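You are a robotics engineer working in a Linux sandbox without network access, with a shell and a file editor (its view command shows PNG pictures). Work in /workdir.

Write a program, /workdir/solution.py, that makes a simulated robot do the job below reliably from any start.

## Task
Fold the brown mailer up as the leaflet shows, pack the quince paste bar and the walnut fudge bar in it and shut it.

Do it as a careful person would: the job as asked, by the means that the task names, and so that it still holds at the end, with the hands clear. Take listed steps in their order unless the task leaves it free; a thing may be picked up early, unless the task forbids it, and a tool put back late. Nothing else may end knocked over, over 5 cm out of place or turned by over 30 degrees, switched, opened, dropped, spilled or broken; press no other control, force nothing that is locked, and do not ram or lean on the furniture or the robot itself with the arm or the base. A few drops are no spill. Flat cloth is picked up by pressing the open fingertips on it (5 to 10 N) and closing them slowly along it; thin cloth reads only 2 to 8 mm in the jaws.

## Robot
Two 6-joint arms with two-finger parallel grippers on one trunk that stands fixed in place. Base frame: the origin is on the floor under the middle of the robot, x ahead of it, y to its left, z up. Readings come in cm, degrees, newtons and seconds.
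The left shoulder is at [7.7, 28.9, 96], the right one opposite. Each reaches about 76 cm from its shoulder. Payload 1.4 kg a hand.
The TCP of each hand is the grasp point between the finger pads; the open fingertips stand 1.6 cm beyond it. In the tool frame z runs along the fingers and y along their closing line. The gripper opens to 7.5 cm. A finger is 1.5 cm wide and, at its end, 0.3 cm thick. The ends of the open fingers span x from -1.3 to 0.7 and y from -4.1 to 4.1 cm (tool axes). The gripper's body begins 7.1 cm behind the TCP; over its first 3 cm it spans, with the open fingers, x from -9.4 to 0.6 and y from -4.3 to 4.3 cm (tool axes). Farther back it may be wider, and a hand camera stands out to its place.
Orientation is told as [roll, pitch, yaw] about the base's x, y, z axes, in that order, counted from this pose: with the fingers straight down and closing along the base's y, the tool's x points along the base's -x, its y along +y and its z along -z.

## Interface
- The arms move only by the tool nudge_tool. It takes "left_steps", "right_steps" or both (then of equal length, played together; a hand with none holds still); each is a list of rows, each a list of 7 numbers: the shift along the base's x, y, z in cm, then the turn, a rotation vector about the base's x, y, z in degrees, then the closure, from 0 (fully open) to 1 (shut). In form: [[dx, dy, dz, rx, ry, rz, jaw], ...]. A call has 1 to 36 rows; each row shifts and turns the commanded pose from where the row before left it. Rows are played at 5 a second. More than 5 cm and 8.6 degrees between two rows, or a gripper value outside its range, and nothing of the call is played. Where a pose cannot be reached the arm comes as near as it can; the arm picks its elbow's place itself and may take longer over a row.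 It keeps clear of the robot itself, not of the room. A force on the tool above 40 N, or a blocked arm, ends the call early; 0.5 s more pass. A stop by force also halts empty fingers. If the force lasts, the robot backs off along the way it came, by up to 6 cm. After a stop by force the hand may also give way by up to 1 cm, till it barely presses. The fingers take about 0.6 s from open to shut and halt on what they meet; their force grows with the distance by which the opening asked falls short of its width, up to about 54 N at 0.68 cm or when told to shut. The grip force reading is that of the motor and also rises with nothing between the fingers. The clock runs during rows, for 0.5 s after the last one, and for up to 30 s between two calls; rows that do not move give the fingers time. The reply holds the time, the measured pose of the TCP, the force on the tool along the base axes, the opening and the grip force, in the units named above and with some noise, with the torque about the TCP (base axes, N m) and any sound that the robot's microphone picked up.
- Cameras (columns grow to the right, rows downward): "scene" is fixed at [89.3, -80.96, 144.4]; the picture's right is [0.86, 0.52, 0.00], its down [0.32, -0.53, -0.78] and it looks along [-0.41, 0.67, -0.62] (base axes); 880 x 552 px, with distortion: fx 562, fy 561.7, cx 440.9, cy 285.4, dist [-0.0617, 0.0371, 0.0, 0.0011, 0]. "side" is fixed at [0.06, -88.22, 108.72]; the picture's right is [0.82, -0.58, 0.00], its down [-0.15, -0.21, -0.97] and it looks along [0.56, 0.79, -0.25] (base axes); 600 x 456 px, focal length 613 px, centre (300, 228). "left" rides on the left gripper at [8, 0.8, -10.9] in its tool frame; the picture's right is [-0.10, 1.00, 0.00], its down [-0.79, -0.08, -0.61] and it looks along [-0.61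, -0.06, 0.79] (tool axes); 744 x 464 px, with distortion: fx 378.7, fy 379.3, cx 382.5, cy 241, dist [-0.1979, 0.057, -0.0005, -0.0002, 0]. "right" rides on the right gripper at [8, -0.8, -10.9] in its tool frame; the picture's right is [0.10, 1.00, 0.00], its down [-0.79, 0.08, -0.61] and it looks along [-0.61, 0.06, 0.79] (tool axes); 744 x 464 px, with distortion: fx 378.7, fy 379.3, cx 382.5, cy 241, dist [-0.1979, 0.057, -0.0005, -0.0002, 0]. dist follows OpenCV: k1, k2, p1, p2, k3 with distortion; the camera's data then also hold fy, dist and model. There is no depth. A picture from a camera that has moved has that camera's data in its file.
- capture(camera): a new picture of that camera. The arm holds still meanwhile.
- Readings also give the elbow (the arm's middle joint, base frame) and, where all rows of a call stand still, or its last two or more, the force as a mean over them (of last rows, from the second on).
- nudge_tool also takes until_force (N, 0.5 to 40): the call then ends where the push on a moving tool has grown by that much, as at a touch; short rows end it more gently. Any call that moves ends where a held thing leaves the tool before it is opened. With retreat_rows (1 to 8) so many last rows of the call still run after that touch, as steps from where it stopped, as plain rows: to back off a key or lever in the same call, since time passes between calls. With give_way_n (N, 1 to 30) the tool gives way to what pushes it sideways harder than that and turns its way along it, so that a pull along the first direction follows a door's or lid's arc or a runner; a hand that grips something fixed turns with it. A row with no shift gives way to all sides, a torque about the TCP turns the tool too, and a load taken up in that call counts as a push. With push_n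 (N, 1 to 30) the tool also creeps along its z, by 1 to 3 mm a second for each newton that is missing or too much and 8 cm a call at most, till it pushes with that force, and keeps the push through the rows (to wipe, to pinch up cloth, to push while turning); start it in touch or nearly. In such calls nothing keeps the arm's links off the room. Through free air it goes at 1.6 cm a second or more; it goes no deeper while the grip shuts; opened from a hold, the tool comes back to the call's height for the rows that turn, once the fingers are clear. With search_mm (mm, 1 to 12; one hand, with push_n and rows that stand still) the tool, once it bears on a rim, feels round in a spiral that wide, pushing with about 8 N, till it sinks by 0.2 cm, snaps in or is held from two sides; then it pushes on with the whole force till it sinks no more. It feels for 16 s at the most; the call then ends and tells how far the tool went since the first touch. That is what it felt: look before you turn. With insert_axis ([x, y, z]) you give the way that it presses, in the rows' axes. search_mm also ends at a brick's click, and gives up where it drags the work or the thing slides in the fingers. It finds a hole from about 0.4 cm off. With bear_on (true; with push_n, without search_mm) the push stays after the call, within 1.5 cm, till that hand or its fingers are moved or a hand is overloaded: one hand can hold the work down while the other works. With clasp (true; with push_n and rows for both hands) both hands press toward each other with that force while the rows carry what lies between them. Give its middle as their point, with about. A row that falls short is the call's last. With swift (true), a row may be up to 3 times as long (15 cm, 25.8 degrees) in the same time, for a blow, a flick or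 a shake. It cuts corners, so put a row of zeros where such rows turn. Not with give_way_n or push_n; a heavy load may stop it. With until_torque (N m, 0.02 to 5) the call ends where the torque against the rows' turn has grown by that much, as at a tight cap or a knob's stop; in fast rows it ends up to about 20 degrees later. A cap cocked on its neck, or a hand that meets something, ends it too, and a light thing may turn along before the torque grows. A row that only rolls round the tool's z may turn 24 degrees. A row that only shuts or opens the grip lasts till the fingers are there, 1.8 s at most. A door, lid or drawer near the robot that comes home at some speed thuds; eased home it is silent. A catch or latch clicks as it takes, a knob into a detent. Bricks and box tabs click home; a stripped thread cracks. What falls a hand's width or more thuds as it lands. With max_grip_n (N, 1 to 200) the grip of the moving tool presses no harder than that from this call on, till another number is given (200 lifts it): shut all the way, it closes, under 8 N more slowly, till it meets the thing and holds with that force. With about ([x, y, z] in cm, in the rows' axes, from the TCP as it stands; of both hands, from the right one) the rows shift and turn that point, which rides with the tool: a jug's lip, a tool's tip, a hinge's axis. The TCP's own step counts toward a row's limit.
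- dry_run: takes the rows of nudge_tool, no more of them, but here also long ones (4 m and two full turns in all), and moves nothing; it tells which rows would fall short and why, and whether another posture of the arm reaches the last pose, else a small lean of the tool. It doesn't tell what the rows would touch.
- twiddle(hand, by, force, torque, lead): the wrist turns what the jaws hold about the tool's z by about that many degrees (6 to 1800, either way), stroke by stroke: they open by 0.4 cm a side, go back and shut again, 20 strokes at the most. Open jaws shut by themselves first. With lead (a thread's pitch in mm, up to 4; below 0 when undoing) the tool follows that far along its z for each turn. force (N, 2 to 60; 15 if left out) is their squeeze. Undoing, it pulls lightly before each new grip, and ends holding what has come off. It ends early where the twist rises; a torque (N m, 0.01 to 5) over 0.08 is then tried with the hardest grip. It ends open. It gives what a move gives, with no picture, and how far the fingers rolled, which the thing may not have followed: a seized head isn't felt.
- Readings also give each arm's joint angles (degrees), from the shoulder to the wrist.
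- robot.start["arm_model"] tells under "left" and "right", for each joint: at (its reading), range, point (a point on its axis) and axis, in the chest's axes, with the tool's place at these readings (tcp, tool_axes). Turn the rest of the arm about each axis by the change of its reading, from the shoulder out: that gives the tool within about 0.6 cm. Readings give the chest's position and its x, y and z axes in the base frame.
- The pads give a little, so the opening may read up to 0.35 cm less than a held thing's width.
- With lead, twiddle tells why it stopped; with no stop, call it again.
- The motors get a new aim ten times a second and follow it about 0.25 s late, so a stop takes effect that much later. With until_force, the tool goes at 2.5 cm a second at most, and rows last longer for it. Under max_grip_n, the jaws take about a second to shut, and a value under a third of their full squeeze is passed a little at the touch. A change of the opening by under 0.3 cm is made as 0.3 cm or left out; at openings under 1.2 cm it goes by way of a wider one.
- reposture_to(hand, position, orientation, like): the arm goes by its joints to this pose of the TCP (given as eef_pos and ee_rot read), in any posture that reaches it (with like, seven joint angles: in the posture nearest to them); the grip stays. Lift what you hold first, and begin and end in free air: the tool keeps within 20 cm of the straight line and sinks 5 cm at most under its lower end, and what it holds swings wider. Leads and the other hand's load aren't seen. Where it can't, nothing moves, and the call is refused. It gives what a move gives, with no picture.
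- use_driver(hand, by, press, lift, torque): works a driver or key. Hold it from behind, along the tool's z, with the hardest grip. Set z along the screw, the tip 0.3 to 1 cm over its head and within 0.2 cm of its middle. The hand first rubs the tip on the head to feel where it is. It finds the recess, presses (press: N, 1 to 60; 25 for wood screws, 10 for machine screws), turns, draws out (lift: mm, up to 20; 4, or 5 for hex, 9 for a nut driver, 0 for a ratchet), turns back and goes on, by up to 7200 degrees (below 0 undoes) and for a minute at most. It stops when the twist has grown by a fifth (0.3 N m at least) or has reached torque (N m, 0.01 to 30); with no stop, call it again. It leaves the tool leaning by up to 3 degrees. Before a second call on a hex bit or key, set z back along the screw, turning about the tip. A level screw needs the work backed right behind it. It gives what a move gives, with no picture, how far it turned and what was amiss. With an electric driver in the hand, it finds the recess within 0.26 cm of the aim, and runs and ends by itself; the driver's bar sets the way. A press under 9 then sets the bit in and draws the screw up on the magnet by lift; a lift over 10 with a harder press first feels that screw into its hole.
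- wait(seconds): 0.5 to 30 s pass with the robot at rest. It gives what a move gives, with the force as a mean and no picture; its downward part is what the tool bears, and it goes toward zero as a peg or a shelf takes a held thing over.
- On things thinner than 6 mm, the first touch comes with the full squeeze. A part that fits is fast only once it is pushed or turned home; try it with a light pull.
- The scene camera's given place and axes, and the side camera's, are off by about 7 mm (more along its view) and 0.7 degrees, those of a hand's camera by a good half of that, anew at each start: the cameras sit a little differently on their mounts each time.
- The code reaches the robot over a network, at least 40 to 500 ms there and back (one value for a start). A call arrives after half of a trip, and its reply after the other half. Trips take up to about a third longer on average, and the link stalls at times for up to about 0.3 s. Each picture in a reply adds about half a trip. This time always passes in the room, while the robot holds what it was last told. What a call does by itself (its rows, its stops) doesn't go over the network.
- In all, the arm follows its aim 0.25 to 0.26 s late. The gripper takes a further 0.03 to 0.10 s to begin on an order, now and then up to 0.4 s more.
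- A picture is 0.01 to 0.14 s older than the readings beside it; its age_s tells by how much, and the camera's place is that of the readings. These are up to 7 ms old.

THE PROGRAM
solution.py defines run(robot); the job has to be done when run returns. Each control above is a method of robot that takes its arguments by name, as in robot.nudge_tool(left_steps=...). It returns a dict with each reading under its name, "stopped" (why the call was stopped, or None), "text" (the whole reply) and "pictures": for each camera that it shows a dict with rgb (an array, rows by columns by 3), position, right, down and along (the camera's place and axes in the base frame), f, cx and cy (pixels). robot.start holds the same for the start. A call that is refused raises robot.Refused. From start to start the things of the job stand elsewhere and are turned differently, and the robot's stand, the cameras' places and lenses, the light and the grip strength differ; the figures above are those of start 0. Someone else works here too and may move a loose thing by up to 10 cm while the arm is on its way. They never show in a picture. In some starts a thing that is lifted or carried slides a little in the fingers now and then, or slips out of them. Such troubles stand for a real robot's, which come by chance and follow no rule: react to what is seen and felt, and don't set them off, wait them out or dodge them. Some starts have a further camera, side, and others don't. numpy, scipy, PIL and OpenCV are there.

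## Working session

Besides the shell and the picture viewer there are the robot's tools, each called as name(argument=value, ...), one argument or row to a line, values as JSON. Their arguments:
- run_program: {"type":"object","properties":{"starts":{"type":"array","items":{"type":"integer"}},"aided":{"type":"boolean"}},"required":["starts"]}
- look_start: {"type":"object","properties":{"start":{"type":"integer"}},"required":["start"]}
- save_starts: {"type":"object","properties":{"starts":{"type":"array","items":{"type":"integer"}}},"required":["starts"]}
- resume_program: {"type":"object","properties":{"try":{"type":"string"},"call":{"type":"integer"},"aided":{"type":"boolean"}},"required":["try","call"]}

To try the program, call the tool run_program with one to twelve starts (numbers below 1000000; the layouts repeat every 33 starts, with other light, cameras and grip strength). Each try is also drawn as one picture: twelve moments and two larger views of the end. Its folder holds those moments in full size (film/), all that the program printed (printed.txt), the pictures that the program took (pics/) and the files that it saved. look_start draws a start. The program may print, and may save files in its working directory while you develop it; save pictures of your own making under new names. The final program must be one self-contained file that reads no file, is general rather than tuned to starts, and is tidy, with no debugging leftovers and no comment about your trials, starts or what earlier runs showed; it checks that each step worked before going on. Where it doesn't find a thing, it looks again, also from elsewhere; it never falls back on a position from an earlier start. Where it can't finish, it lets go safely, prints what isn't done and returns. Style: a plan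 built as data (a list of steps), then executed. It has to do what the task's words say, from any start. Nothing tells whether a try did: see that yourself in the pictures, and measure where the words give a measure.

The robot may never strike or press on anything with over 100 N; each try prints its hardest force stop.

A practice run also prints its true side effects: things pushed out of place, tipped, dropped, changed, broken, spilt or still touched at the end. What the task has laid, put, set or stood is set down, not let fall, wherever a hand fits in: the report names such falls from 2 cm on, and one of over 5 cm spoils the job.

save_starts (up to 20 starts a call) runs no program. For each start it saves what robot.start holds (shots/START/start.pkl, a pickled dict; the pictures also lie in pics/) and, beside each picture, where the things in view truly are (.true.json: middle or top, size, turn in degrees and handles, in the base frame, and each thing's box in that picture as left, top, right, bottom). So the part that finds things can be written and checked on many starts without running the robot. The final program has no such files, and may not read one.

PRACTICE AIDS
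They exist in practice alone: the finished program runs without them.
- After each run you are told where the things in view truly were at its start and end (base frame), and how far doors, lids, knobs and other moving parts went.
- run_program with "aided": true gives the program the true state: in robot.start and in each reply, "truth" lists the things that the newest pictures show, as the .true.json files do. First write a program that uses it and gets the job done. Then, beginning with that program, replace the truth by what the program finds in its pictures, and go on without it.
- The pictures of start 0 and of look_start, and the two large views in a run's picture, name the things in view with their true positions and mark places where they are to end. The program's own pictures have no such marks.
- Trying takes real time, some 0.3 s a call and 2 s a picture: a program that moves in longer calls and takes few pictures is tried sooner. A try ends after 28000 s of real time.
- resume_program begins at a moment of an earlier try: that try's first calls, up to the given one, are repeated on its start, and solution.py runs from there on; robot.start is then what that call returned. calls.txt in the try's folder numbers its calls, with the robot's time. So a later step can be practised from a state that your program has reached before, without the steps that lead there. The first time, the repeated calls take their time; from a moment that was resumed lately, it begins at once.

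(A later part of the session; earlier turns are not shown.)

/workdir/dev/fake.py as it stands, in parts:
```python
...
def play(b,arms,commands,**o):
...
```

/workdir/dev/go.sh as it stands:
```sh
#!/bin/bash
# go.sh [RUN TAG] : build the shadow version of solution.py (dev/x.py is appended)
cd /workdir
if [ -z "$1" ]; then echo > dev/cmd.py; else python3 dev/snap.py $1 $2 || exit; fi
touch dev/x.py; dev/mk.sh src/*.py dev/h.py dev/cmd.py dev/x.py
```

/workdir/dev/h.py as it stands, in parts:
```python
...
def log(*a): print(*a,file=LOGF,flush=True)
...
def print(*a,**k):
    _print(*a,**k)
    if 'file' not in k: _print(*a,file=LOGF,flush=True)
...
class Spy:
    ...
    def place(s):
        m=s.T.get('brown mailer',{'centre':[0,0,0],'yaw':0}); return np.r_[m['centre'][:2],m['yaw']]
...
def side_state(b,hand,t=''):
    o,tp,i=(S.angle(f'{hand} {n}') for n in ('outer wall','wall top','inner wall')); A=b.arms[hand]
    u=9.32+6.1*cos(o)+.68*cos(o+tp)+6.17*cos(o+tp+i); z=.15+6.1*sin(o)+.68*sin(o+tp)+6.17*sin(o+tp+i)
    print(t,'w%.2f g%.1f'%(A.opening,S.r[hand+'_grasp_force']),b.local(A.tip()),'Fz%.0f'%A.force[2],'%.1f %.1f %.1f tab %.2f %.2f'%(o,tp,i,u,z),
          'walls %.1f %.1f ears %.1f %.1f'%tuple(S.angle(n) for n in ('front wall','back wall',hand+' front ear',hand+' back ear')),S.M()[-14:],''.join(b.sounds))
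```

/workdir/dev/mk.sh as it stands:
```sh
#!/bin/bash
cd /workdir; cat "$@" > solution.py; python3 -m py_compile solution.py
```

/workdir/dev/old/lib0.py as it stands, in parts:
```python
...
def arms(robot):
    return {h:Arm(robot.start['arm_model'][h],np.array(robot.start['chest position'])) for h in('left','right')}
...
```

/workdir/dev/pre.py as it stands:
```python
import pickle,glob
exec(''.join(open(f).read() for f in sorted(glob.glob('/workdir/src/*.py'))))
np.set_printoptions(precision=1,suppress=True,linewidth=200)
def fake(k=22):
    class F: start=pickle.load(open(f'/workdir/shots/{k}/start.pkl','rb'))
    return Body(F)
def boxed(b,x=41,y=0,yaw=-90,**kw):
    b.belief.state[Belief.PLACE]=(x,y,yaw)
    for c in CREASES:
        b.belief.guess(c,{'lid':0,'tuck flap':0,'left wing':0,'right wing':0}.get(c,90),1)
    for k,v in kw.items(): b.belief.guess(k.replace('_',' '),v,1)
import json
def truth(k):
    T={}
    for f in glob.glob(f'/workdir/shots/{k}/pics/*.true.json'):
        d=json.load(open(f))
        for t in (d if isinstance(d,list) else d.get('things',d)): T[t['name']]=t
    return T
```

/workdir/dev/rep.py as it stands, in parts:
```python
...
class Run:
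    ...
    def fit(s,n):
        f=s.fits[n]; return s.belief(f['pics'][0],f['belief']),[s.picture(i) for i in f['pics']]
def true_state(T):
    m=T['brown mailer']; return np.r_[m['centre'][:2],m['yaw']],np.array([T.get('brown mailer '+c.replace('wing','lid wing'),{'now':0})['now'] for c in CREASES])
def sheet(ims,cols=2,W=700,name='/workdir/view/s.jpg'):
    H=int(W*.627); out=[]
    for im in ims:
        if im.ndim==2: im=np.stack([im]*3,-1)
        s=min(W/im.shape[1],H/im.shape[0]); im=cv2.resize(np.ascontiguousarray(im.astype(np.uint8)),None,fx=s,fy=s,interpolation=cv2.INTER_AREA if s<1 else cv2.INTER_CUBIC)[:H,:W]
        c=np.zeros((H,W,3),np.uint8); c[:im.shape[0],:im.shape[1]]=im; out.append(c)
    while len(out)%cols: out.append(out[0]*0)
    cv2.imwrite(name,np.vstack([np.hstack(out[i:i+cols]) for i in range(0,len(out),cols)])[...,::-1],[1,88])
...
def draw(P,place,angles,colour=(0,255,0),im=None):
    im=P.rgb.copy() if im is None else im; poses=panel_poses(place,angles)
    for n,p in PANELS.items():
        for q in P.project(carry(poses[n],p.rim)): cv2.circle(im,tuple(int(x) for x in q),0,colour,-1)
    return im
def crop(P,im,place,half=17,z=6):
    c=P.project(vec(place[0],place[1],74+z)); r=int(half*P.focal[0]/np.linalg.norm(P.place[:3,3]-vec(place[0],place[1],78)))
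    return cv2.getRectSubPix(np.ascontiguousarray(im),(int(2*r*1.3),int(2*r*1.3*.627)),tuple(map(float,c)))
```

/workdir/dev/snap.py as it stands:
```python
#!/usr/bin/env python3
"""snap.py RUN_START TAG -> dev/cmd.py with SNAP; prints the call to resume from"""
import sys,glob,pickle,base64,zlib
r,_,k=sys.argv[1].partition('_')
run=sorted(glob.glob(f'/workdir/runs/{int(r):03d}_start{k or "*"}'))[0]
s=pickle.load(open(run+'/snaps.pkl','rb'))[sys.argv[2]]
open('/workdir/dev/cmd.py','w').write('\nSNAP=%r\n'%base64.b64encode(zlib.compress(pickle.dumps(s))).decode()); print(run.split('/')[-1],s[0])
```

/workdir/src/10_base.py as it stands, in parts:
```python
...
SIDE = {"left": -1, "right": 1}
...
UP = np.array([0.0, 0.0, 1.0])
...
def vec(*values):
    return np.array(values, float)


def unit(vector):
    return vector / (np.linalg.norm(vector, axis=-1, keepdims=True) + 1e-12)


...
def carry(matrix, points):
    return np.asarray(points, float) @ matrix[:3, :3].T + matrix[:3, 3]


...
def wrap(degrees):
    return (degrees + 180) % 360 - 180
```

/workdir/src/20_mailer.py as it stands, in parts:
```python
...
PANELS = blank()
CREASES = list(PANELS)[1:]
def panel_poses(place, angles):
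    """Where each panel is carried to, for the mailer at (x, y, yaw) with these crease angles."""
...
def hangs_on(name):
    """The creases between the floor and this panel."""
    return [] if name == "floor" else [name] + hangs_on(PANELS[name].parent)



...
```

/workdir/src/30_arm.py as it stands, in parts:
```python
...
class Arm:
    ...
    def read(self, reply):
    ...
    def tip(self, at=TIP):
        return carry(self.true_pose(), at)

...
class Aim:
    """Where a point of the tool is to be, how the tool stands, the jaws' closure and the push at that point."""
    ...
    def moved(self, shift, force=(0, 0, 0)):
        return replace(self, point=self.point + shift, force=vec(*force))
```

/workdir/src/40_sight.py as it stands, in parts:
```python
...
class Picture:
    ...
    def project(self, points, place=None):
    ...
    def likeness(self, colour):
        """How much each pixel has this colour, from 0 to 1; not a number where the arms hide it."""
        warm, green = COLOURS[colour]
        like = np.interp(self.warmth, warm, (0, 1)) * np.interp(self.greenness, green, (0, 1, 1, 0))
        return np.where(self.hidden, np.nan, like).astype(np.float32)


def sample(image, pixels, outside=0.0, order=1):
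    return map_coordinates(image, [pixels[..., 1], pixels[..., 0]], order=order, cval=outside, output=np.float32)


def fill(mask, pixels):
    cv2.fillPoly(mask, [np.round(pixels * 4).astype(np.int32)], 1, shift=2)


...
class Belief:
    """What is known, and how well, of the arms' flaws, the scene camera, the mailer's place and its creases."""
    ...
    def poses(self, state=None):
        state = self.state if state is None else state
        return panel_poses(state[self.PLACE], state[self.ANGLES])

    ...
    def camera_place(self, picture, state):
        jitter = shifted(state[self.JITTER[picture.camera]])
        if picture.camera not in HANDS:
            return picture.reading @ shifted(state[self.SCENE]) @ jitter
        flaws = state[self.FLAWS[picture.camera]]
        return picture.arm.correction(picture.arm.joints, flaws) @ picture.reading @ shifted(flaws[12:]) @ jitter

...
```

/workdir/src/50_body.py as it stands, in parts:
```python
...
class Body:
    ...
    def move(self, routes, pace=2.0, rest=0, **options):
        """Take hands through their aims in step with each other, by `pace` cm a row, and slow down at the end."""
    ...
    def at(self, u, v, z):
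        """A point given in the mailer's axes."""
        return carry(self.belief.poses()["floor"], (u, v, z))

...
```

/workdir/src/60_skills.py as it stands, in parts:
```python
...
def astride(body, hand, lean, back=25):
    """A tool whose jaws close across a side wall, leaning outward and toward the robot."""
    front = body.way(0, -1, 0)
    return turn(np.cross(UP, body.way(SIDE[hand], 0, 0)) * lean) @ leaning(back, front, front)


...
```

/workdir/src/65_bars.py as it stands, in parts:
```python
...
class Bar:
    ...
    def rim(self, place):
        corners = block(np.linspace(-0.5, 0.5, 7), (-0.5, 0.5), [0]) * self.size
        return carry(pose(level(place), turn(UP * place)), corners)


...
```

resume_program(
  try="058_start10",
  call=288,
  aided=true,
)

```text
start 10: the program ran to its end; ended at 611 s after 51 calls; force stops 0; side effects: sweets box right side is still touched; sweets box right inner is still touched; picture: runs/059_start10/film.png
truly, at the start (base frame, cm): brown mailer middle [40.8, 0.0, 74.1], turned -73.0 degrees; quince paste bar middle [38.3, 33.8, 74.9], turned 62.0 degrees; brown mailer inside top [41.2, 0.1, 74.3], turned -73.0 degrees; walnut fudge bar middle [66.5, -21.2, 74.8], turned -69.0 degrees; brown mailer left wall top middle [36.1, 15.1, 74.1], turned to 0.0 degrees (shut 90.0, open 0.0); brown mailer left inner wall middle [35.1, 18.2, 74.1], turned to 0.0 degrees (shut 90.0, open 0.0); brown mailer left front ear middle [29.2, 8.4, 74.1], turned to -0.0 degrees (shut 90.0, open 0.0); brown mailer left outer wall middle [37.1, 11.8, 74.1], turned to -0.0 degrees (shut 90.0, open 0.0); brown mailer left back ear middle [45.5, 13.5, 74.1], turned to 0.0 degrees (shut 90.0, open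 0.0); brown mailer front wall middle [32.5, -2.6, 74.1], turned to 0.0 degrees (shut 90.0, open 0.0); brown mailer back wall middle [49.1, 2.6, 74.1], turned to -0.0 degrees (shut 90.0, open 0.0); brown mailer left lid wing middle [54.2, 15.2, 74.1], turned to 0.0 degrees (shut 90.0, open 0.0); neck gasket middle [37.6, -66.0, 74.3], turned -90.0 degrees; brown mailer lid middle [57.2, 5.2, 74.1], turned to -0.0 degrees (shut 90.0, open 0.0); brown mailer right front ear middle [36.1, -13.5, 74.1], turned to -0.0 degrees (shut 90.0, open 0.0); brown mailer right outer wall middle [44.5, -11.8, 74.1], turned to -0.0 degrees (shut 90.0, open 0.0)
truly, at the end (base frame, cm): brown mailer middle [41.2, -0.4, 74.2], turned -90.0 degrees; quince paste bar middle [42.7, 41.0, 74.9], turned 0.0 degrees; brown mailer inside top [41.6, -0.4, 74.3], turned -90.0 degrees; walnut fudge bar middle [42.4, -41.8, 74.8], turned 0.0 degrees; brown mailer right inner wall middle [41.2, -9.1, 77.5], turned to 108.7 degrees (shut 90.0, open 0.0); brown mailer right outer wall middle [41.2, -9.7, 77.2], turned to 89.9 degrees (shut 90.0, open 0.0); brown mailer right front ear middle [37.9, -9.4, 77.2], turned to 89.5 degrees (shut 90.0, open 0.0); brown mailer right wall top middle [41.2, -9.4, 80.4], turned to 71.4 degrees (shut 90.0, open 0.0); brown mailer right back ear middle [44.7, -9.4, 77.3], turned to 89.5 degrees (shut 90.0, open 0.0); brown mailer front wall middle [35.4, -0.4, 77.2], turned to 86.8 degrees (shut 90.0, open 0.0); brown mailer back wall middle [47.2, -0.3, 77.2], turned to 84.3 degrees (shut 90.0, open 0.0); brown mailer right lid wing middle [48.2, -10.8, 85.7], turned to 0.7 degrees (shut 90.0, open 0.0); brown mailer left front ear middle [37.8, 8.8, 77.2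], turned to 86.2 degrees (shut 90.0, open 0.0); brown mailer left inner wall middle [41.1, 18.7, 74.2], turned to -0.0 degrees (shut 90.0, open 0.0); brown mailer left wall top middle [41.1, 15.4, 74.2], turned to 0.0 degrees (shut 90.0, open 0.0); brown mailer lid middle [48.1, -0.3, 85.7], turned to -1.4 degrees (shut 90.0, open 0.0)
truly, parts that move: brown mailer left wall top turns from 90 (shut) to 0 (open) degrees: 0 at the start, 0 to 0 on the way, 0 at the end; brown mailer left inner wall turns from 90 (shut) to 0 (open) degrees: 0 at the start, 0 to 0 on the way, -0 at the end; brown mailer left front ear turns from 90 (shut) to 0 (open) degrees: -0 at the start, -26.8 to 159.3 on the way, 86.2 at the end; brown mailer left outer wall turns from 90 (shut) to 0 (open) degrees: -0 at the start, -0 to 0.2 on the way, 0.1 at the end; brown mailer left back ear turns from 90 (shut) to 0 (open) degrees: 0 at the start, -25.9 to 151.8 on the way, 80.9 at the end; brown mailer front wall turns from 90 (shut) to 0 (open) degrees: 0 at the start, 0 to 147.8 on the way, 86.8 at the end; brown mailer back wall turns from 90 (shut) to 0 (open) degrees: -0 at the start, -0.1 to 147.2 on the way, 84.3 at the end; brown mailer left lid wing turns from 90 (shut) to 0 (open) degrees: 0 at the start, 0 to 0.1 on the way, 0.1 at the end
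start w2.40 g1.1 [ 7.9 -0.6  2.2] Fz1 89.8 91.5 70.5 tab 6.73 0.37 walls 87.3 84.4 ears 89.5 89.5 ,74.1 y-90 t0) 
open w3.01 g1.7 [ 8.5 -0.9  2.2] Fz1 88.8 91.6 64.4 tab 6.14 0.66 walls 87.3 84.3 ears 89.4 89.3 ,74.2 y-89 t0) 
25 w0.88 g38.0 [ 8.9 -0.8  2.3] Fz-1 89.9 71.3 108.8 tab 8.69 0.30 walls 86.8 84.3 ears 89.5 89.5 ,74.2 y-90 t0) 
6 w0.86 g37.0 [ 9.  -0.7  2.2] Fz0 89.9 71.4 108.7 tab 8.69 0.30 walls 86.8 84.3 ears 89.5 89.5 ,74.2 y-90 t0) 
6 w0.86 g37.3 [ 9.  -0.8  2.2] Fz-1 89.9 71.4 108.7 tab 8.69 0.30 walls 86.8 84.3 ears 89.5 89.5 ,74.2 y-90 t0) 
4 w0.86 g37.5 [ 9.  -0.8  2.2] Fz-0 89.9 71.4 108.7 tab 8.69 0.30 walls 86.8 84.3 ears 89.5 89.5 ,74.2 y-90 t0) 
3 w0.86 g37.6 [ 9.  -0.8  2.2] Fz0 89.9 71.4 108.7 tab 8.69 0.30 walls 86.8 84.3 ears 89.5 89.5 ,74.2 y-90 t0) 
2 w0.86 g37.7 [ 9.  -0.8  2.2] Fz-0 89.9 71.4 108.7 tab 8.69 0.30 walls 86.8 84.3 ears 89.5 89.5 ,74.2 y-90 t0) 
4 w0.86 g37.5 [ 9.  -0.8  2.2] Fz-0 89.9 71.4 108.7 tab 8.69 0.30 walls 86.8 84.3 ears 89.5 89.5 ,74.2 y-90 t0) 
-0.4 w0.86 g37.2 [ 9.  -0.7  2.2] Fz9 89.9 71.4 108.7 tab 8.69 0.30 walls 86.8 84.3 ears 89.5 89.5 ,74.2 y-90 t0) 
-0.8 w0.86 g37.8 [ 9.  -0.7  2.2] Fz12 89.9 71.4 108.7 tab 8.69 0.30 walls 86.8 84.3 ears 89.5 89.5 ,74.2 y-90 t0) 
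-1.2 w0.86 g37.3 [ 8.9 -0.7  2.2] Fz14 89.9 71.4 108.7 tab 8.69 0.30 walls 86.8 84.3 ears 89.5 89.5 ,74.2 y-90 t0) 
-1.6 w0.86 g37.6 [ 8.9 -0.7  2.2] Fz16 89.9 71.4 108.7 tab 8.69 0.30 walls 86.8 84.3 ears 89.5 89.5 ,74.2 y-90 t0) 
END 10.lock call 339 t611 cpu1 pics 6 M(41.2,-0.4,74.2 y-90 t0) err(0.1 0.4 0.3) Rbear=82/90 Rout=0/90 Rtop=9/71 Rin=8/109
tries 10.lock
```

```bash
cd /workdir
cat > dev/x.py <<'E'
def EXP(body):
    hand='right'; arm=body.arms[hand]; st=lambda t:side_state(body,hand,t); body.sounds.clear()
    tool=astride(body,hand,0); shut=Aim(body.at(SIDE[hand]*8.8,-1,2.1),tool,1)
    def w(x,**k): body.move({hand:replace(shut,jaw=1-x/7.5)},rest=6,**k); st('ask %.2f %s'%(x,k or ''))
    w(1.6,max_grip_n=200); w(1.2); w(.85); w(.5); w(.85); w(0); w(.85); w(.9); w(.8);w(1.3); w(.9)
    w(2); w(0,max_grip_n=6); w(0,max_grip_n=25); w(0,max_grip_n=6); w(2); w(0,max_grip_n=25); w(0,max_grip_n=6); w(.6,max_grip_n=6); w(0,max_grip_n=6)
E
dev/go.sh 59_10 10.lock
```

```text
059_start10 327
```

resume_program(
  try="059_start10",
  call=327,
  aided=true,
)

```text
start 10: the program ran to its end; ended at 631 s after 23 calls; force stops 0; side effects: sweets box right side is still touched; sweets box right inner is still touched; picture: runs/060_start10/film.png
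truly, at the start (base frame, cm): brown mailer middle [40.8, 0.0, 74.1], turned -73.0 degrees; quince paste bar middle [38.3, 33.8, 74.9], turned 62.0 degrees; brown mailer inside top [41.2, 0.1, 74.3], turned -73.0 degrees; walnut fudge bar middle [66.5, -21.2, 74.8], turned -69.0 degrees; brown mailer left wall top middle [36.1, 15.1, 74.1], turned to 0.0 degrees (shut 90.0, open 0.0); brown mailer left inner wall middle [35.1, 18.2, 74.1], turned to 0.0 degrees (shut 90.0, open 0.0); brown mailer left front ear middle [29.2, 8.4, 74.1], turned to -0.0 degrees (shut 90.0, open 0.0); brown mailer left outer wall middle [37.1, 11.8, 74.1], turned to -0.0 degrees (shut 90.0, open 0.0); brown mailer left back ear middle [45.5, 13.5, 74.1], turned to 0.0 degrees (shut 90.0, open 0.0); brown mailer front wall middle [32.5, -2.6, 74.1], turned to 0.0 degrees (shut 90.0, open 0.0); brown mailer back wall middle [49.1, 2.6, 74.1], turned to -0.0 degrees (shut 90.0, open 0.0); brown mailer left lid wing middle [54.2, 15.2, 74.1], turned to 0.0 degrees (shut 90.0, open 0.0); neck gasket middle [37.6, -66.0, 74.3], turned -90.0 degrees; brown mailer lid middle [57.2, 5.2, 74.1], turned to -0.0 degrees (shut 90.0, open 0.0); brown mailer right front ear middle [36.1, -13.5, 74.1], turned to -0.0 degrees (shut 90.0, open 0.0); brown mailer right outer wall middle [44.5, -11.8, 74.1], turned to -0.0 degrees (shut 90.0, open 0.0)
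truly, at the end (base frame, cm): brown mailer middle [41.3, -0.2, 74.1], turned -90.0 degrees; quince paste bar middle [42.7, 41.0, 74.9], turned 0.0 degrees; brown mailer inside top [41.7, -0.2, 74.3], turned -90.0 degrees; walnut fudge bar middle [42.4, -41.8, 74.8], turned 0.0 degrees; brown mailer right inner wall middle [41.3, -8.9, 77.5], turned to 110.4 degrees (shut 90.0, open 0.0); brown mailer right outer wall middle [41.3, -9.5, 77.2], turned to 90.0 degrees (shut 90.0, open 0.0); brown mailer right front ear middle [38.0, -9.2, 77.2], turned to 89.6 degrees (shut 90.0, open 0.0); brown mailer right wall top middle [41.3, -9.2, 80.4], turned to 69.6 degrees (shut 90.0, open 0.0); brown mailer right back ear middle [44.8, -9.2, 77.3], turned to 89.5 degrees (shut 90.0, open 0.0); brown mailer front wall middle [35.5, -0.2, 77.2], turned to 86.7 degrees (shut 90.0, open 0.0); brown mailer back wall middle [47.3, -0.2, 77.2], turned to 83.4 degrees (shut 90.0, open 0.0); brown mailer right lid wing middle [48.4, -10.6, 85.7], turned to 0.7 degrees (shut 90.0, open 0.0); brown mailer left front ear middle [37.9, 9.0, 77.2], turned to 85.9 degrees (shut 90.0, open 0.0); brown mailer left inner wall middle [41.2, 18.9, 74.2], turned to 0.0 degrees (shut 90.0, open 0.0); brown mailer left wall top middle [41.2, 15.6, 74.2], turned to 0.0 degrees (shut 90.0, open 0.0); brown mailer lid middle [48.4, -0.2, 85.7], turned to -1.3 degrees (shut 90.0, open 0.0)
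truly, parts that move: brown mailer left wall top turns from 90 (shut) to 0 (open) degrees: 0 at the start, 0 to 0 on the way, 0 at the end; brown mailer left inner wall turns from 90 (shut) to 0 (open) degrees: 0 at the start, 0 to 0 on the way, 0 at the end; brown mailer left front ear turns from 90 (shut) to 0 (open) degrees: -0 at the start, -0 to 86.5 on the way, 85.9 at the end; brown mailer left outer wall turns from 90 (shut) to 0 (open) degrees: -0 at the start, -0 to 0.1 on the way, 0.1 at the end; brown mailer left back ear turns from 90 (shut) to 0 (open) degrees: 0 at the start, 0 to 80.9 on the way, 80.9 at the end; brown mailer front wall turns from 90 (shut) to 0 (open) degrees: 0 at the start, 0 to 92.4 on the way, 86.7 at the end; brown mailer back wall turns from 90 (shut) to 0 (open) degrees: -0 at the start, -0 to 90 on the way, 83.4 at the end; brown mailer left lid wing turns from 90 (shut) to 0 (open) degrees: 0 at the start, 0 to 0.1 on the way, 0.1 at the end
3.1 [ 8.2 -0.5  2.6] Fz1 89.4 71.8 102.0 tab 8.01 0.34 walls 87.3 84.3 ears 89.5 89.4 ,74.3 y-89 t1) 
ask 0.85  w0.99 g11.2 [ 8.6 -0.5  2.6] Fz1 89.9 69.4 109.2 tab 8.53 0.32 walls 87.3 84.3 ears 89.5 89.5 ,74.3 y-90 t1) 
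ask 0.50  w0.88 g28.1 [ 8.7 -0.6  2.5] Fz-0 89.9 71.4 108.7 tab 8.69 0.30 walls 86.9 84.3 ears 89.5 89.5 ,74.3 y-90 t0) 
ask 0.85  w0.84 g56.0 [ 8.8 -0.6  2.4] Fz1 90.0 71.7 108.4 tab 8.69 0.29 walls 86.9 84.3 ears 89.6 89.5 ,74.2 y-90 t0) 
ask 0.00  w0.84 g56.1 [ 8.8 -0.6  2.4] Fz-0 90.0 71.7 108.4 tab 8.69 0.29 walls 86.9 84.3 ears 89.6 89.5 ,74.2 y-90 t0) 
ask 0.85  w0.90 g8.2 [ 8.8 -0.6  2.3] Fz2 90.0 69.7 110.3 tab 8.68 0.32 walls 86.8 84.2 ears 89.6 89.6 ,74.2 y-90 t0) 
ask 0.90  w0.90 g8.1 [ 8.8 -0.6  2.4] Fz1 90.0 69.7 110.3 tab 8.68 0.32 walls 86.8 84.2 ears 89.6 89.6 ,74.2 y-90 t0) 
ask 0.80  w0.90 g8.1 [ 8.8 -0.6  2.4] Fz0 90.0 69.7 110.3 tab 8.68 0.32 walls 86.8 84.2 ears 89.6 89.6 ,74.1 y-90 t0) 
ask 1.30  w1.23 g1.7 [ 8.8 -0.6  2.3] Fz0 89.7 69.6 106.5 tab 8.26 0.34 walls 86.8 84.1 ears 89.5 89.5 ,74.2 y-90 t0) 
ask 0.90  w0.92 g3.4 [ 8.8 -0.6  2.3] Fz0 90.0 69.9 110.2 tab 8.69 0.31 walls 86.8 83.9 ears 89.6 89.6 ,74.1 y-90 t0) 
ask 2.00  w1.85 g0.1 [ 8.8 -0.6  2.3] Fz0 89.1 72.8 96.6 tab 7.54 0.41 walls 86.8 83.7 ears 89.4 89.4 ,74.2 y-89 t0) 
ask 0.00 {'max_grip_n': 6} w0.86 g33.3 [ 8.8 -0.6  2.3] Fz2 90.0 70.0 110.1 tab 8.69 0.31 walls 86.8 83.6 ears 89.6 89.5 ,74.2 y-90 t0) 
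ask 0.00 {'max_grip_n': 25} w0.86 g33.8 [ 8.8 -0.6  2.3] Fz2 90.0 69.9 110.1 tab 8.68 0.31 walls 86.8 83.6 ears 89.6 89.5 ,74.1 y-90 t0) 
ask 0.00 {'max_grip_n': 6} w0.86 g33.5 [ 8.8 -0.6  2.3] Fz2 90.0 69.9 110.1 tab 8.68 0.31 walls 86.8 83.6 ears 89.6 89.5 ,74.1 y-90 t0) 
ask 2.00  w2.00 g1.1 [ 8.8 -0.6  2.3] Fz1 89.0 69.4 98.0 tab 7.34 0.50 walls 86.8 83.5 ears 89.4 89.3 ,74.2 y-89 t0) 
ask 0.00 {'max_grip_n': 25} w0.86 g37.7 [ 8.8 -0.7  2.3] Fz-0 90.0 69.6 110.4 tab 8.68 0.32 walls 86.7 83.4 ears 89.6 89.5 ,74.1 y-90 t0) 
ask 0.00 {'max_grip_n': 6} w0.86 g38.0 [ 8.8 -0.7  2.3] Fz0 90.0 69.6 110.4 tab 8.68 0.32 walls 86.7 83.4 ears 89.6 89.5 ,74.1 y-90 t0) 
ask 0.60 {'max_grip_n': 6} w0.86 g37.8 [ 8.8 -0.7  2.3] Fz1 90.0 69.6 110.4 tab 8.68 0.32 walls 86.7 83.4 ears 89.6 89.5 ,74.1 y-90 t0) 
ask 0.00 {'max_grip_n': 6} w0.86 g38.1 [ 8.8 -0.7  2.3] Fz0 90.0 69.6 110.4 tab 8.68 0.32 walls 86.7 83.4 ears 89.6 89.5 ,74.1 y-90 t0) 
END  call 350 t631 cpu0 pics 3 M(41.3,-0.2,74.1 y-90 t0) err(0.0 0.2 0.3) Rbear=82/90 Rout=0/90 Rtop=9/70 Rin=8/110
tries
```

```bash
cd /workdir
cat > dev/x.py <<'E'
def EXP(body):
    hand='right'; arm=body.arms[hand]; st=lambda t:side_state(body,hand,t); body.sounds.clear()
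    tool=astride(body,hand,0); shut=Aim(body.at(SIDE[hand]*8.8,-1,2.1),tool,1)
    def w(x,**k):
        body.play([arm],[[(arm.asked,1-x/7.5)]]*6,**k); arm.aim=replace(arm.aim,jaw=1-x/7.5); st('ask %.2f'%x)
    body.move({hand:replace(shut,jaw=1-1.6/7.5)},rest=3,max_grip_n=200)
    for x in (.75,.65):
        w(x); g=replace(shut,jaw=1-x/7.5)
        for f in (6,11,16,21):
            body.move({hand:g.moved(-.3*UP,-f*UP)},rest=4); st(f)
            if 'click' in ''.join(body.sounds): w(3); return
        body.move({hand:replace(g,point=arm.tip())}); w(1.5); body.move({hand:replace(shut,jaw=.8)})
E
dev/go.sh 59_10 10.lock
```

```text
059_start10 327
```

resume_program(
  try="059_start10",
  call=327,
  aided=true,
)

```text
start 10: the program ran to its end; ended at 615 s after 20 calls; force stops 0; side effects: none; picture: runs/061_start10/film.png
truly, at the start (base frame, cm): brown mailer middle [40.8, 0.0, 74.1], turned -73.0 degrees; quince paste bar middle [38.3, 33.8, 74.9], turned 62.0 degrees; brown mailer inside top [41.2, 0.1, 74.3], turned -73.0 degrees; walnut fudge bar middle [66.5, -21.2, 74.8], turned -69.0 degrees; brown mailer left wall top middle [36.1, 15.1, 74.1], turned to 0.0 degrees (shut 90.0, open 0.0); brown mailer left inner wall middle [35.1, 18.2, 74.1], turned to 0.0 degrees (shut 90.0, open 0.0); brown mailer left front ear middle [29.2, 8.4, 74.1], turned to -0.0 degrees (shut 90.0, open 0.0); brown mailer left outer wall middle [37.1, 11.8, 74.1], turned to -0.0 degrees (shut 90.0, open 0.0); brown mailer left back ear middle [45.5, 13.5, 74.1], turned to 0.0 degrees (shut 90.0, open 0.0); brown mailer front wall middle [32.5, -2.6, 74.1], turned to 0.0 degrees (shut 90.0, open 0.0); brown mailer back wall middle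 [49.1, 2.6, 74.1], turned to -0.0 degrees (shut 90.0, open 0.0); brown mailer left lid wing middle [54.2, 15.2, 74.1], turned to 0.0 degrees (shut 90.0, open 0.0); neck gasket middle [37.6, -66.0, 74.3], turned -90.0 degrees; brown mailer lid middle [57.2, 5.2, 74.1], turned to -0.0 degrees (shut 90.0, open 0.0); brown mailer right front ear middle [36.1, -13.5, 74.1], turned to -0.0 degrees (shut 90.0, open 0.0); brown mailer right outer wall middle [44.5, -11.8, 74.1], turned to -0.0 degrees (shut 90.0, open 0.0)
truly, at the end (base frame, cm): brown mailer middle [41.1, -0.2, 74.1], turned -90.0 degrees; quince paste bar middle [42.7, 41.0, 74.9], turned 0.0 degrees; brown mailer inside top [41.5, -0.2, 74.3], turned -90.0 degrees; walnut fudge bar middle [42.4, -41.8, 74.8], turned 0.0 degrees; brown mailer right inner wall middle [41.2, -8.8, 77.4], turned to 99.9 degrees (shut 90.0, open 0.0); brown mailer right outer wall middle [41.2, -9.5, 77.2], turned to 89.6 degrees (shut 90.0, open 0.0); brown mailer right front ear middle [37.8, -9.2, 77.2], turned to 89.5 degrees (shut 90.0, open 0.0); brown mailer right wall top middle [41.2, -9.2, 80.3], turned to 79.3 degrees (shut 90.0, open 0.0); brown mailer right back ear middle [44.6, -9.2, 77.3], turned to 89.5 degrees (shut 90.0, open 0.0); brown mailer front wall middle [35.3, -0.2, 77.2], turned to 86.8 degrees (shut 90.0, open 0.0); brown mailer back wall middle [47.1, -0.1, 77.2], turned to 84.1 degrees (shut 90.0, open 0.0); brown mailer right lid wing middle [48.1, -10.6, 85.7], turned to 0.7 degrees (shut 90.0, open 0.0); brown mailer left front ear middle [37.7, 9.0, 77.2], turned to 86.1 degrees (shut 90.0, open 0.0); brown mailer left inner wall middle [41.0, 18.9, 74.2], turned to 0.0 degrees (shut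 90.0, open 0.0); brown mailer left wall top middle [41.0, 15.6, 74.2], turned to 0.0 degrees (shut 90.0, open 0.0); brown mailer left outer wall middle [41.0, 12.2, 74.2], turned to 0.0 degrees (shut 90.0, open 0.0)
truly, parts that move: brown mailer left wall top turns from 90 (shut) to 0 (open) degrees: 0 at the start, 0 to 0 on the way, 0 at the end; brown mailer left inner wall turns from 90 (shut) to 0 (open) degrees: 0 at the start, 0 to 0 on the way, 0 at the end; brown mailer left front ear turns from 90 (shut) to 0 (open) degrees: -0 at the start, -0 to 86.3 on the way, 86.1 at the end; brown mailer left outer wall turns from 90 (shut) to 0 (open) degrees: -0 at the start, -0.2 to -0 on the way, 0 at the end; brown mailer left back ear turns from 90 (shut) to 0 (open) degrees: 0 at the start, 0 to 0 on the way, 0 at the end; brown mailer front wall turns from 90 (shut) to 0 (open) degrees: 0 at the start, 0 to 87.3 on the way, 86.8 at the end; brown mailer back wall turns from 90 (shut) to 0 (open) degrees: -0 at the start, -0 to 84.4 on the way, 84.1 at the end; brown mailer left lid wing turns from 90 (shut) to 0 (open) degrees: 0 at the start, 0 to 0 on the way, 0 at the end
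ask 0.75 w0.88 g23.0 [ 8.1 -0.5  2.6] Fz0 89.9 71.3 108.8 tab 8.69 0.30 walls 86.8 84.2 ears 89.5 89.5 ,74.7 y-90 t2) 
6 w0.88 g22.6 [ 8.3 -0.7  2.3] Fz9 89.9 71.3 108.8 tab 8.69 0.30 walls 86.8 84.2 ears 89.5 89.5 ,74.2 y-90 t0) 
11 w0.88 g22.8 [ 8.3 -0.7  2.3] Fz15 89.9 71.4 108.7 tab 8.69 0.30 walls 86.8 84.2 ears 89.5 89.5 ,74.2 y-90 t0) 
16 w0.88 g22.7 [ 8.3 -0.8  2.3] Fz18 89.9 71.6 108.5 tab 8.69 0.30 walls 86.8 84.2 ears 89.5 89.5 ,74.2 y-90 t0) 
21 w0.88 g22.7 [ 8.4 -1.   2.1] Fz22 89.9 72.7 107.4 tab 8.68 0.28 walls 86.8 84.2 ears 89.5 89.5 ,74.2 y-90 t0) 
ask 1.50 w1.47 g0.0 [ 8.4 -0.9  2.2] Fz0 89.7 73.3 105.8 tab 8.57 0.28 walls 86.8 84.2 ears 89.5 89.5 ,74.1 y-90 t0) 
ask 0.65 w0.90 g18.3 [ 8.8 -1.1  1.8] Fz1 89.9 74.7 105.6 tab 8.70 0.26 walls 86.8 84.1 ears 89.5 89.5 ,74.2 y-90 t0) 
6 w0.90 g17.9 [ 8.8 -1.1  1.7] Fz8 89.9 74.7 105.5 tab 8.69 0.26 walls 86.8 84.1 ears 89.5 89.5 ,74.1 y-90 t0) 
11 w0.90 g18.5 [ 8.7 -1.1  1.7] Fz13 89.8 74.9 105.3 tab 8.69 0.26 walls 86.8 84.1 ears 89.5 89.5 ,74.1 y-90 t0) 
16 w0.90 g18.3 [ 8.7 -1.2  1.7] Fz18 89.8 75.9 104.4 tab 8.69 0.25 walls 86.8 84.1 ears 89.5 89.5 ,74.1 y-90 t0) 
21 w0.90 g18.5 [ 8.7 -1.4  1.5] Fz22 89.9 79.1 101.2 tab 8.68 0.21 walls 86.8 84.1 ears 89.5 89.5 ,74.1 y-90 t0) 
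ask 1.50 w1.50 g0.0 [ 8.7 -1.2  1.7] Fz1 89.6 79.3 99.9 tab 8.57 0.21 walls 86.8 84.1 ears 89.5 89.5 ,74.1 y-90 t0) 
END  call 347 t615 cpu0 pics 3 M(41.1,-0.2,74.1 y-90 t0) err(0.2 0.2 0.3) Rbear=82/90 Rout=0/90 Rtop=9/79 Rin=8/100
tries
```

```bash
cd /workdir
cat > dev/t_scan.py <<'E'
exec(open('/workdir/dev/rep.py').read())
import sys,time
MASK={}
for n,p in PANELS.items():
    m=np.zeros((600,600),np.uint8); fill(m,(p.rim[:,:2]+30)*10); MASK[n]=cv2.erode(m,np.ones((3,3),np.uint8))
def unhidden(eye,points,poses):
    free=np.ones(len(points),bool)
    for n,T in poses.items():
        e,q=(eye-T[:3,3])@T[:3,:3]-UP*.15,(points-T[:3,3])@T[:3,:3]-UP*.15
        cross=(e[2]*q[:,2]<0)&(abs(q[:,2])>.1)
        hit=q[cross]+(e-q[cross])*(q[cross,2]/(q[cross,2]-e[2]))[:,None]
        ij=np.clip((hit[:,:2]+30)*10,0,599).astype(int); free[np.flatnonzero(cross)[MASK[n][ij[:,1],ij[:,0]]>0]]=False
    return free
def prep(P):
    L=np.log(P.smooth.sum(2)+30); L=np.where(P.hidden,np.nan,L); P.L=L.astype(np.float32); P.card=P.likeness('brown')
def score(P,poses,names,thr,mode):
    pts=np.vstack([carry(poses[n],PANELS[n].rim) for n in names]); al=np.vstack([PANELS[n].along@poses[n][:3,:3].T for n in names])
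    out=np.vstack([np.cross(PANELS[n].along,UP)@poses[n][:3,:3].T for n in names])
    ok=unhidden(P.place[:3,3],pts,poses); pts,al,out=pts[ok],al[ok],out[ok]
    px=P.project(pts); t=P.project(pts+.45*al)-px; nr=unit(t)@[[0,1],[-1,0]]; w=np.minimum(1,np.linalg.norm(t,axis=1)/3)
    st=np.arange(-3,4.)
    line=sample(P.L,px[:,None]+st[:,None]*nr[:,None],np.nan); card=sample(P.card,px[:,None]+st[:,None]*nr[:,None],np.nan)
    g=abs(line[:,2:]-line[:,:-2]); gc=abs(card[:,2:]-card[:,:-2])
    tap=vec(.6,.9,1,.9,.6)
    r=np.maximum((np.minimum(g/thr,1)*tap).max(1)*np.minimum(1,card.max(1)*1.5),(np.minimum(gc/.35,1)*tap).max(1))
    s=np.nansum((r-mode)*w)
    inside=sample(P.card,P.project(pts-.8*out),np.nan)
    return s-np.nansum((inside<.25)*w)*.5
if __name__=='__main__':
  res={}
  for name in sys.argv[1:]:
    R=Run(name); last=None
    for n,f in enumerate(R.fits):
        if len(f['pics'])<3: continue
        pl,an=true_state(R.pics[f['pics'][-1]]['truth'])
        B,ps=R.fit(n); st=f['after']
        e=st[Belief.PLACE]-pl; e[2]=wrap(e[2])
        if abs(e).max()>2: continue
        for P in ps: P.place=B.camera_place(P,st); prep(P)
        for i,c in enumerate(CREASES):
            if last is None or abs(an[i]-last[i])<4 or 'top' in c: continue
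            names=[k for k in PANELS if c in hangs_on(k)]; A=np.arange(-45 if 'ear' in c or c in('lid',) else 0,130,2.5); o=''
            for thr,mode in ((.06,.5),(.12,.4),(.2,.3)):
                sc=np.array([sum(score(P,panel_poses(st[Belief.PLACE],np.where(np.arange(16)==i,a,an)),names,thr,mode) for P in ps) for a in A])
                b=A[sc.argmax()]; near=abs(A-an[i])<7; o+=' %4.0f(%3.0f)'%(b-an[i],sc[near].max()-sc[~near].max()); res.setdefault((thr,mode),[]).append(abs(b-an[i]))
            if abs(b-an[i])>4 or os.environ.get('V'): print(name,n,f['tag'],c,'true %.0f old %.0f'%(an[i],st[45+i]-an[i]),o)
            res.setdefault('old',[]).append(abs(st[45+i]-an[i]))
        last=an
  for k,v in res.items(): v=np.array(v); print(k,len(v),(v>4).sum(),(v>8).sum(),np.median(v))
E
time python3 dev/t_scan.py 58_22 58_13 58_10 58_21 58_8 58_0
```

```text
58_22 15 6.1 tuck flap true 11 old 2    -6(  3)   -6(  5)   -6(  6)
58_10 21 6.1 left front ear true -11 old -3    -4(  1)   -4(  1)   -6(  0)
58_10 21 6.1 left back ear true -11 old 7     8( -0)    8( -1)    8( -1)
58_21 11 4.1 front wall true 12 old 4     5( 29)    5( 34)    5( 38)
58_8 12 4.1 front wall true 57 old -47    16(-19)   16( -8)   13( -2)
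58_0 28 5.1 tuck flap true 61 old -43   -14( -4)  -14( -5)  -14( -4)
58_0 29 5.1 tuck flap true 53 old -34    20( -1)   17( -1)   17( -0)
(0.06, 0.5) 77 8 4 1.4000000000000057
(0.12, 0.4) 77 7 4 1.5999999999999943
(0.2, 0.3) 77 7 4 1.2000000000000028
old 77 11 5 1.0801651769383263
real	1m0.519s
user	1m0.076s
sys	0m0.408s
```

```bash
cd /workdir; cat > /tmp/a.py <<'E'
exec(open('/workdir/dev/rep.py').read())
ims=[]
for name,n in (('58_8',12),('58_0',28)):
    R=Run(name); B,ps=R.fit(n); st=R.fits[n]['after']; pl,an=true_state(ps[-1].truth); print(st[42:45]-pl,an,ps[-1].truth['brown mailer'])
    for P in ps:
        P.place=B.camera_place(P,st); im=draw(P,st[42:45],an)
        ims.append(crop(P,im,pl,26,2) if P.camera=='scene' else im)
sheet(ims,3,620)
E
python3 /tmp/a.py
```

```text
[-0.7  0.1  0.8] [56.7 -0.   0.3  0.3  0.   0.4  0.3  0.   0.   0.6  0.5  0.   0.9  0.4  0.1  0. ] {'name': 'brown mailer', 'centre': [44.1, 8.1, 74.1], 'size': [18.6, 11.3, 0.3], 'yaw': 178.0, 'tilt': 0, 'foot_top_z': [74.0, 74.3]}
[ 1.1 -0.1 -0.5] [50.7 -0.   0.  61.1  0.   0.1  0.  -0.  -0.   0.1  0.   0.  -0.   0.2 -0.   0. ] {'name': 'brown mailer', 'centre': [42.6, -9.1, 74.2], 'size': [18.6, 11.3, 0.3], 'yaw': 1.0, 'tilt': 0, 'foot_top_z': [74.0, 74.3]}
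```

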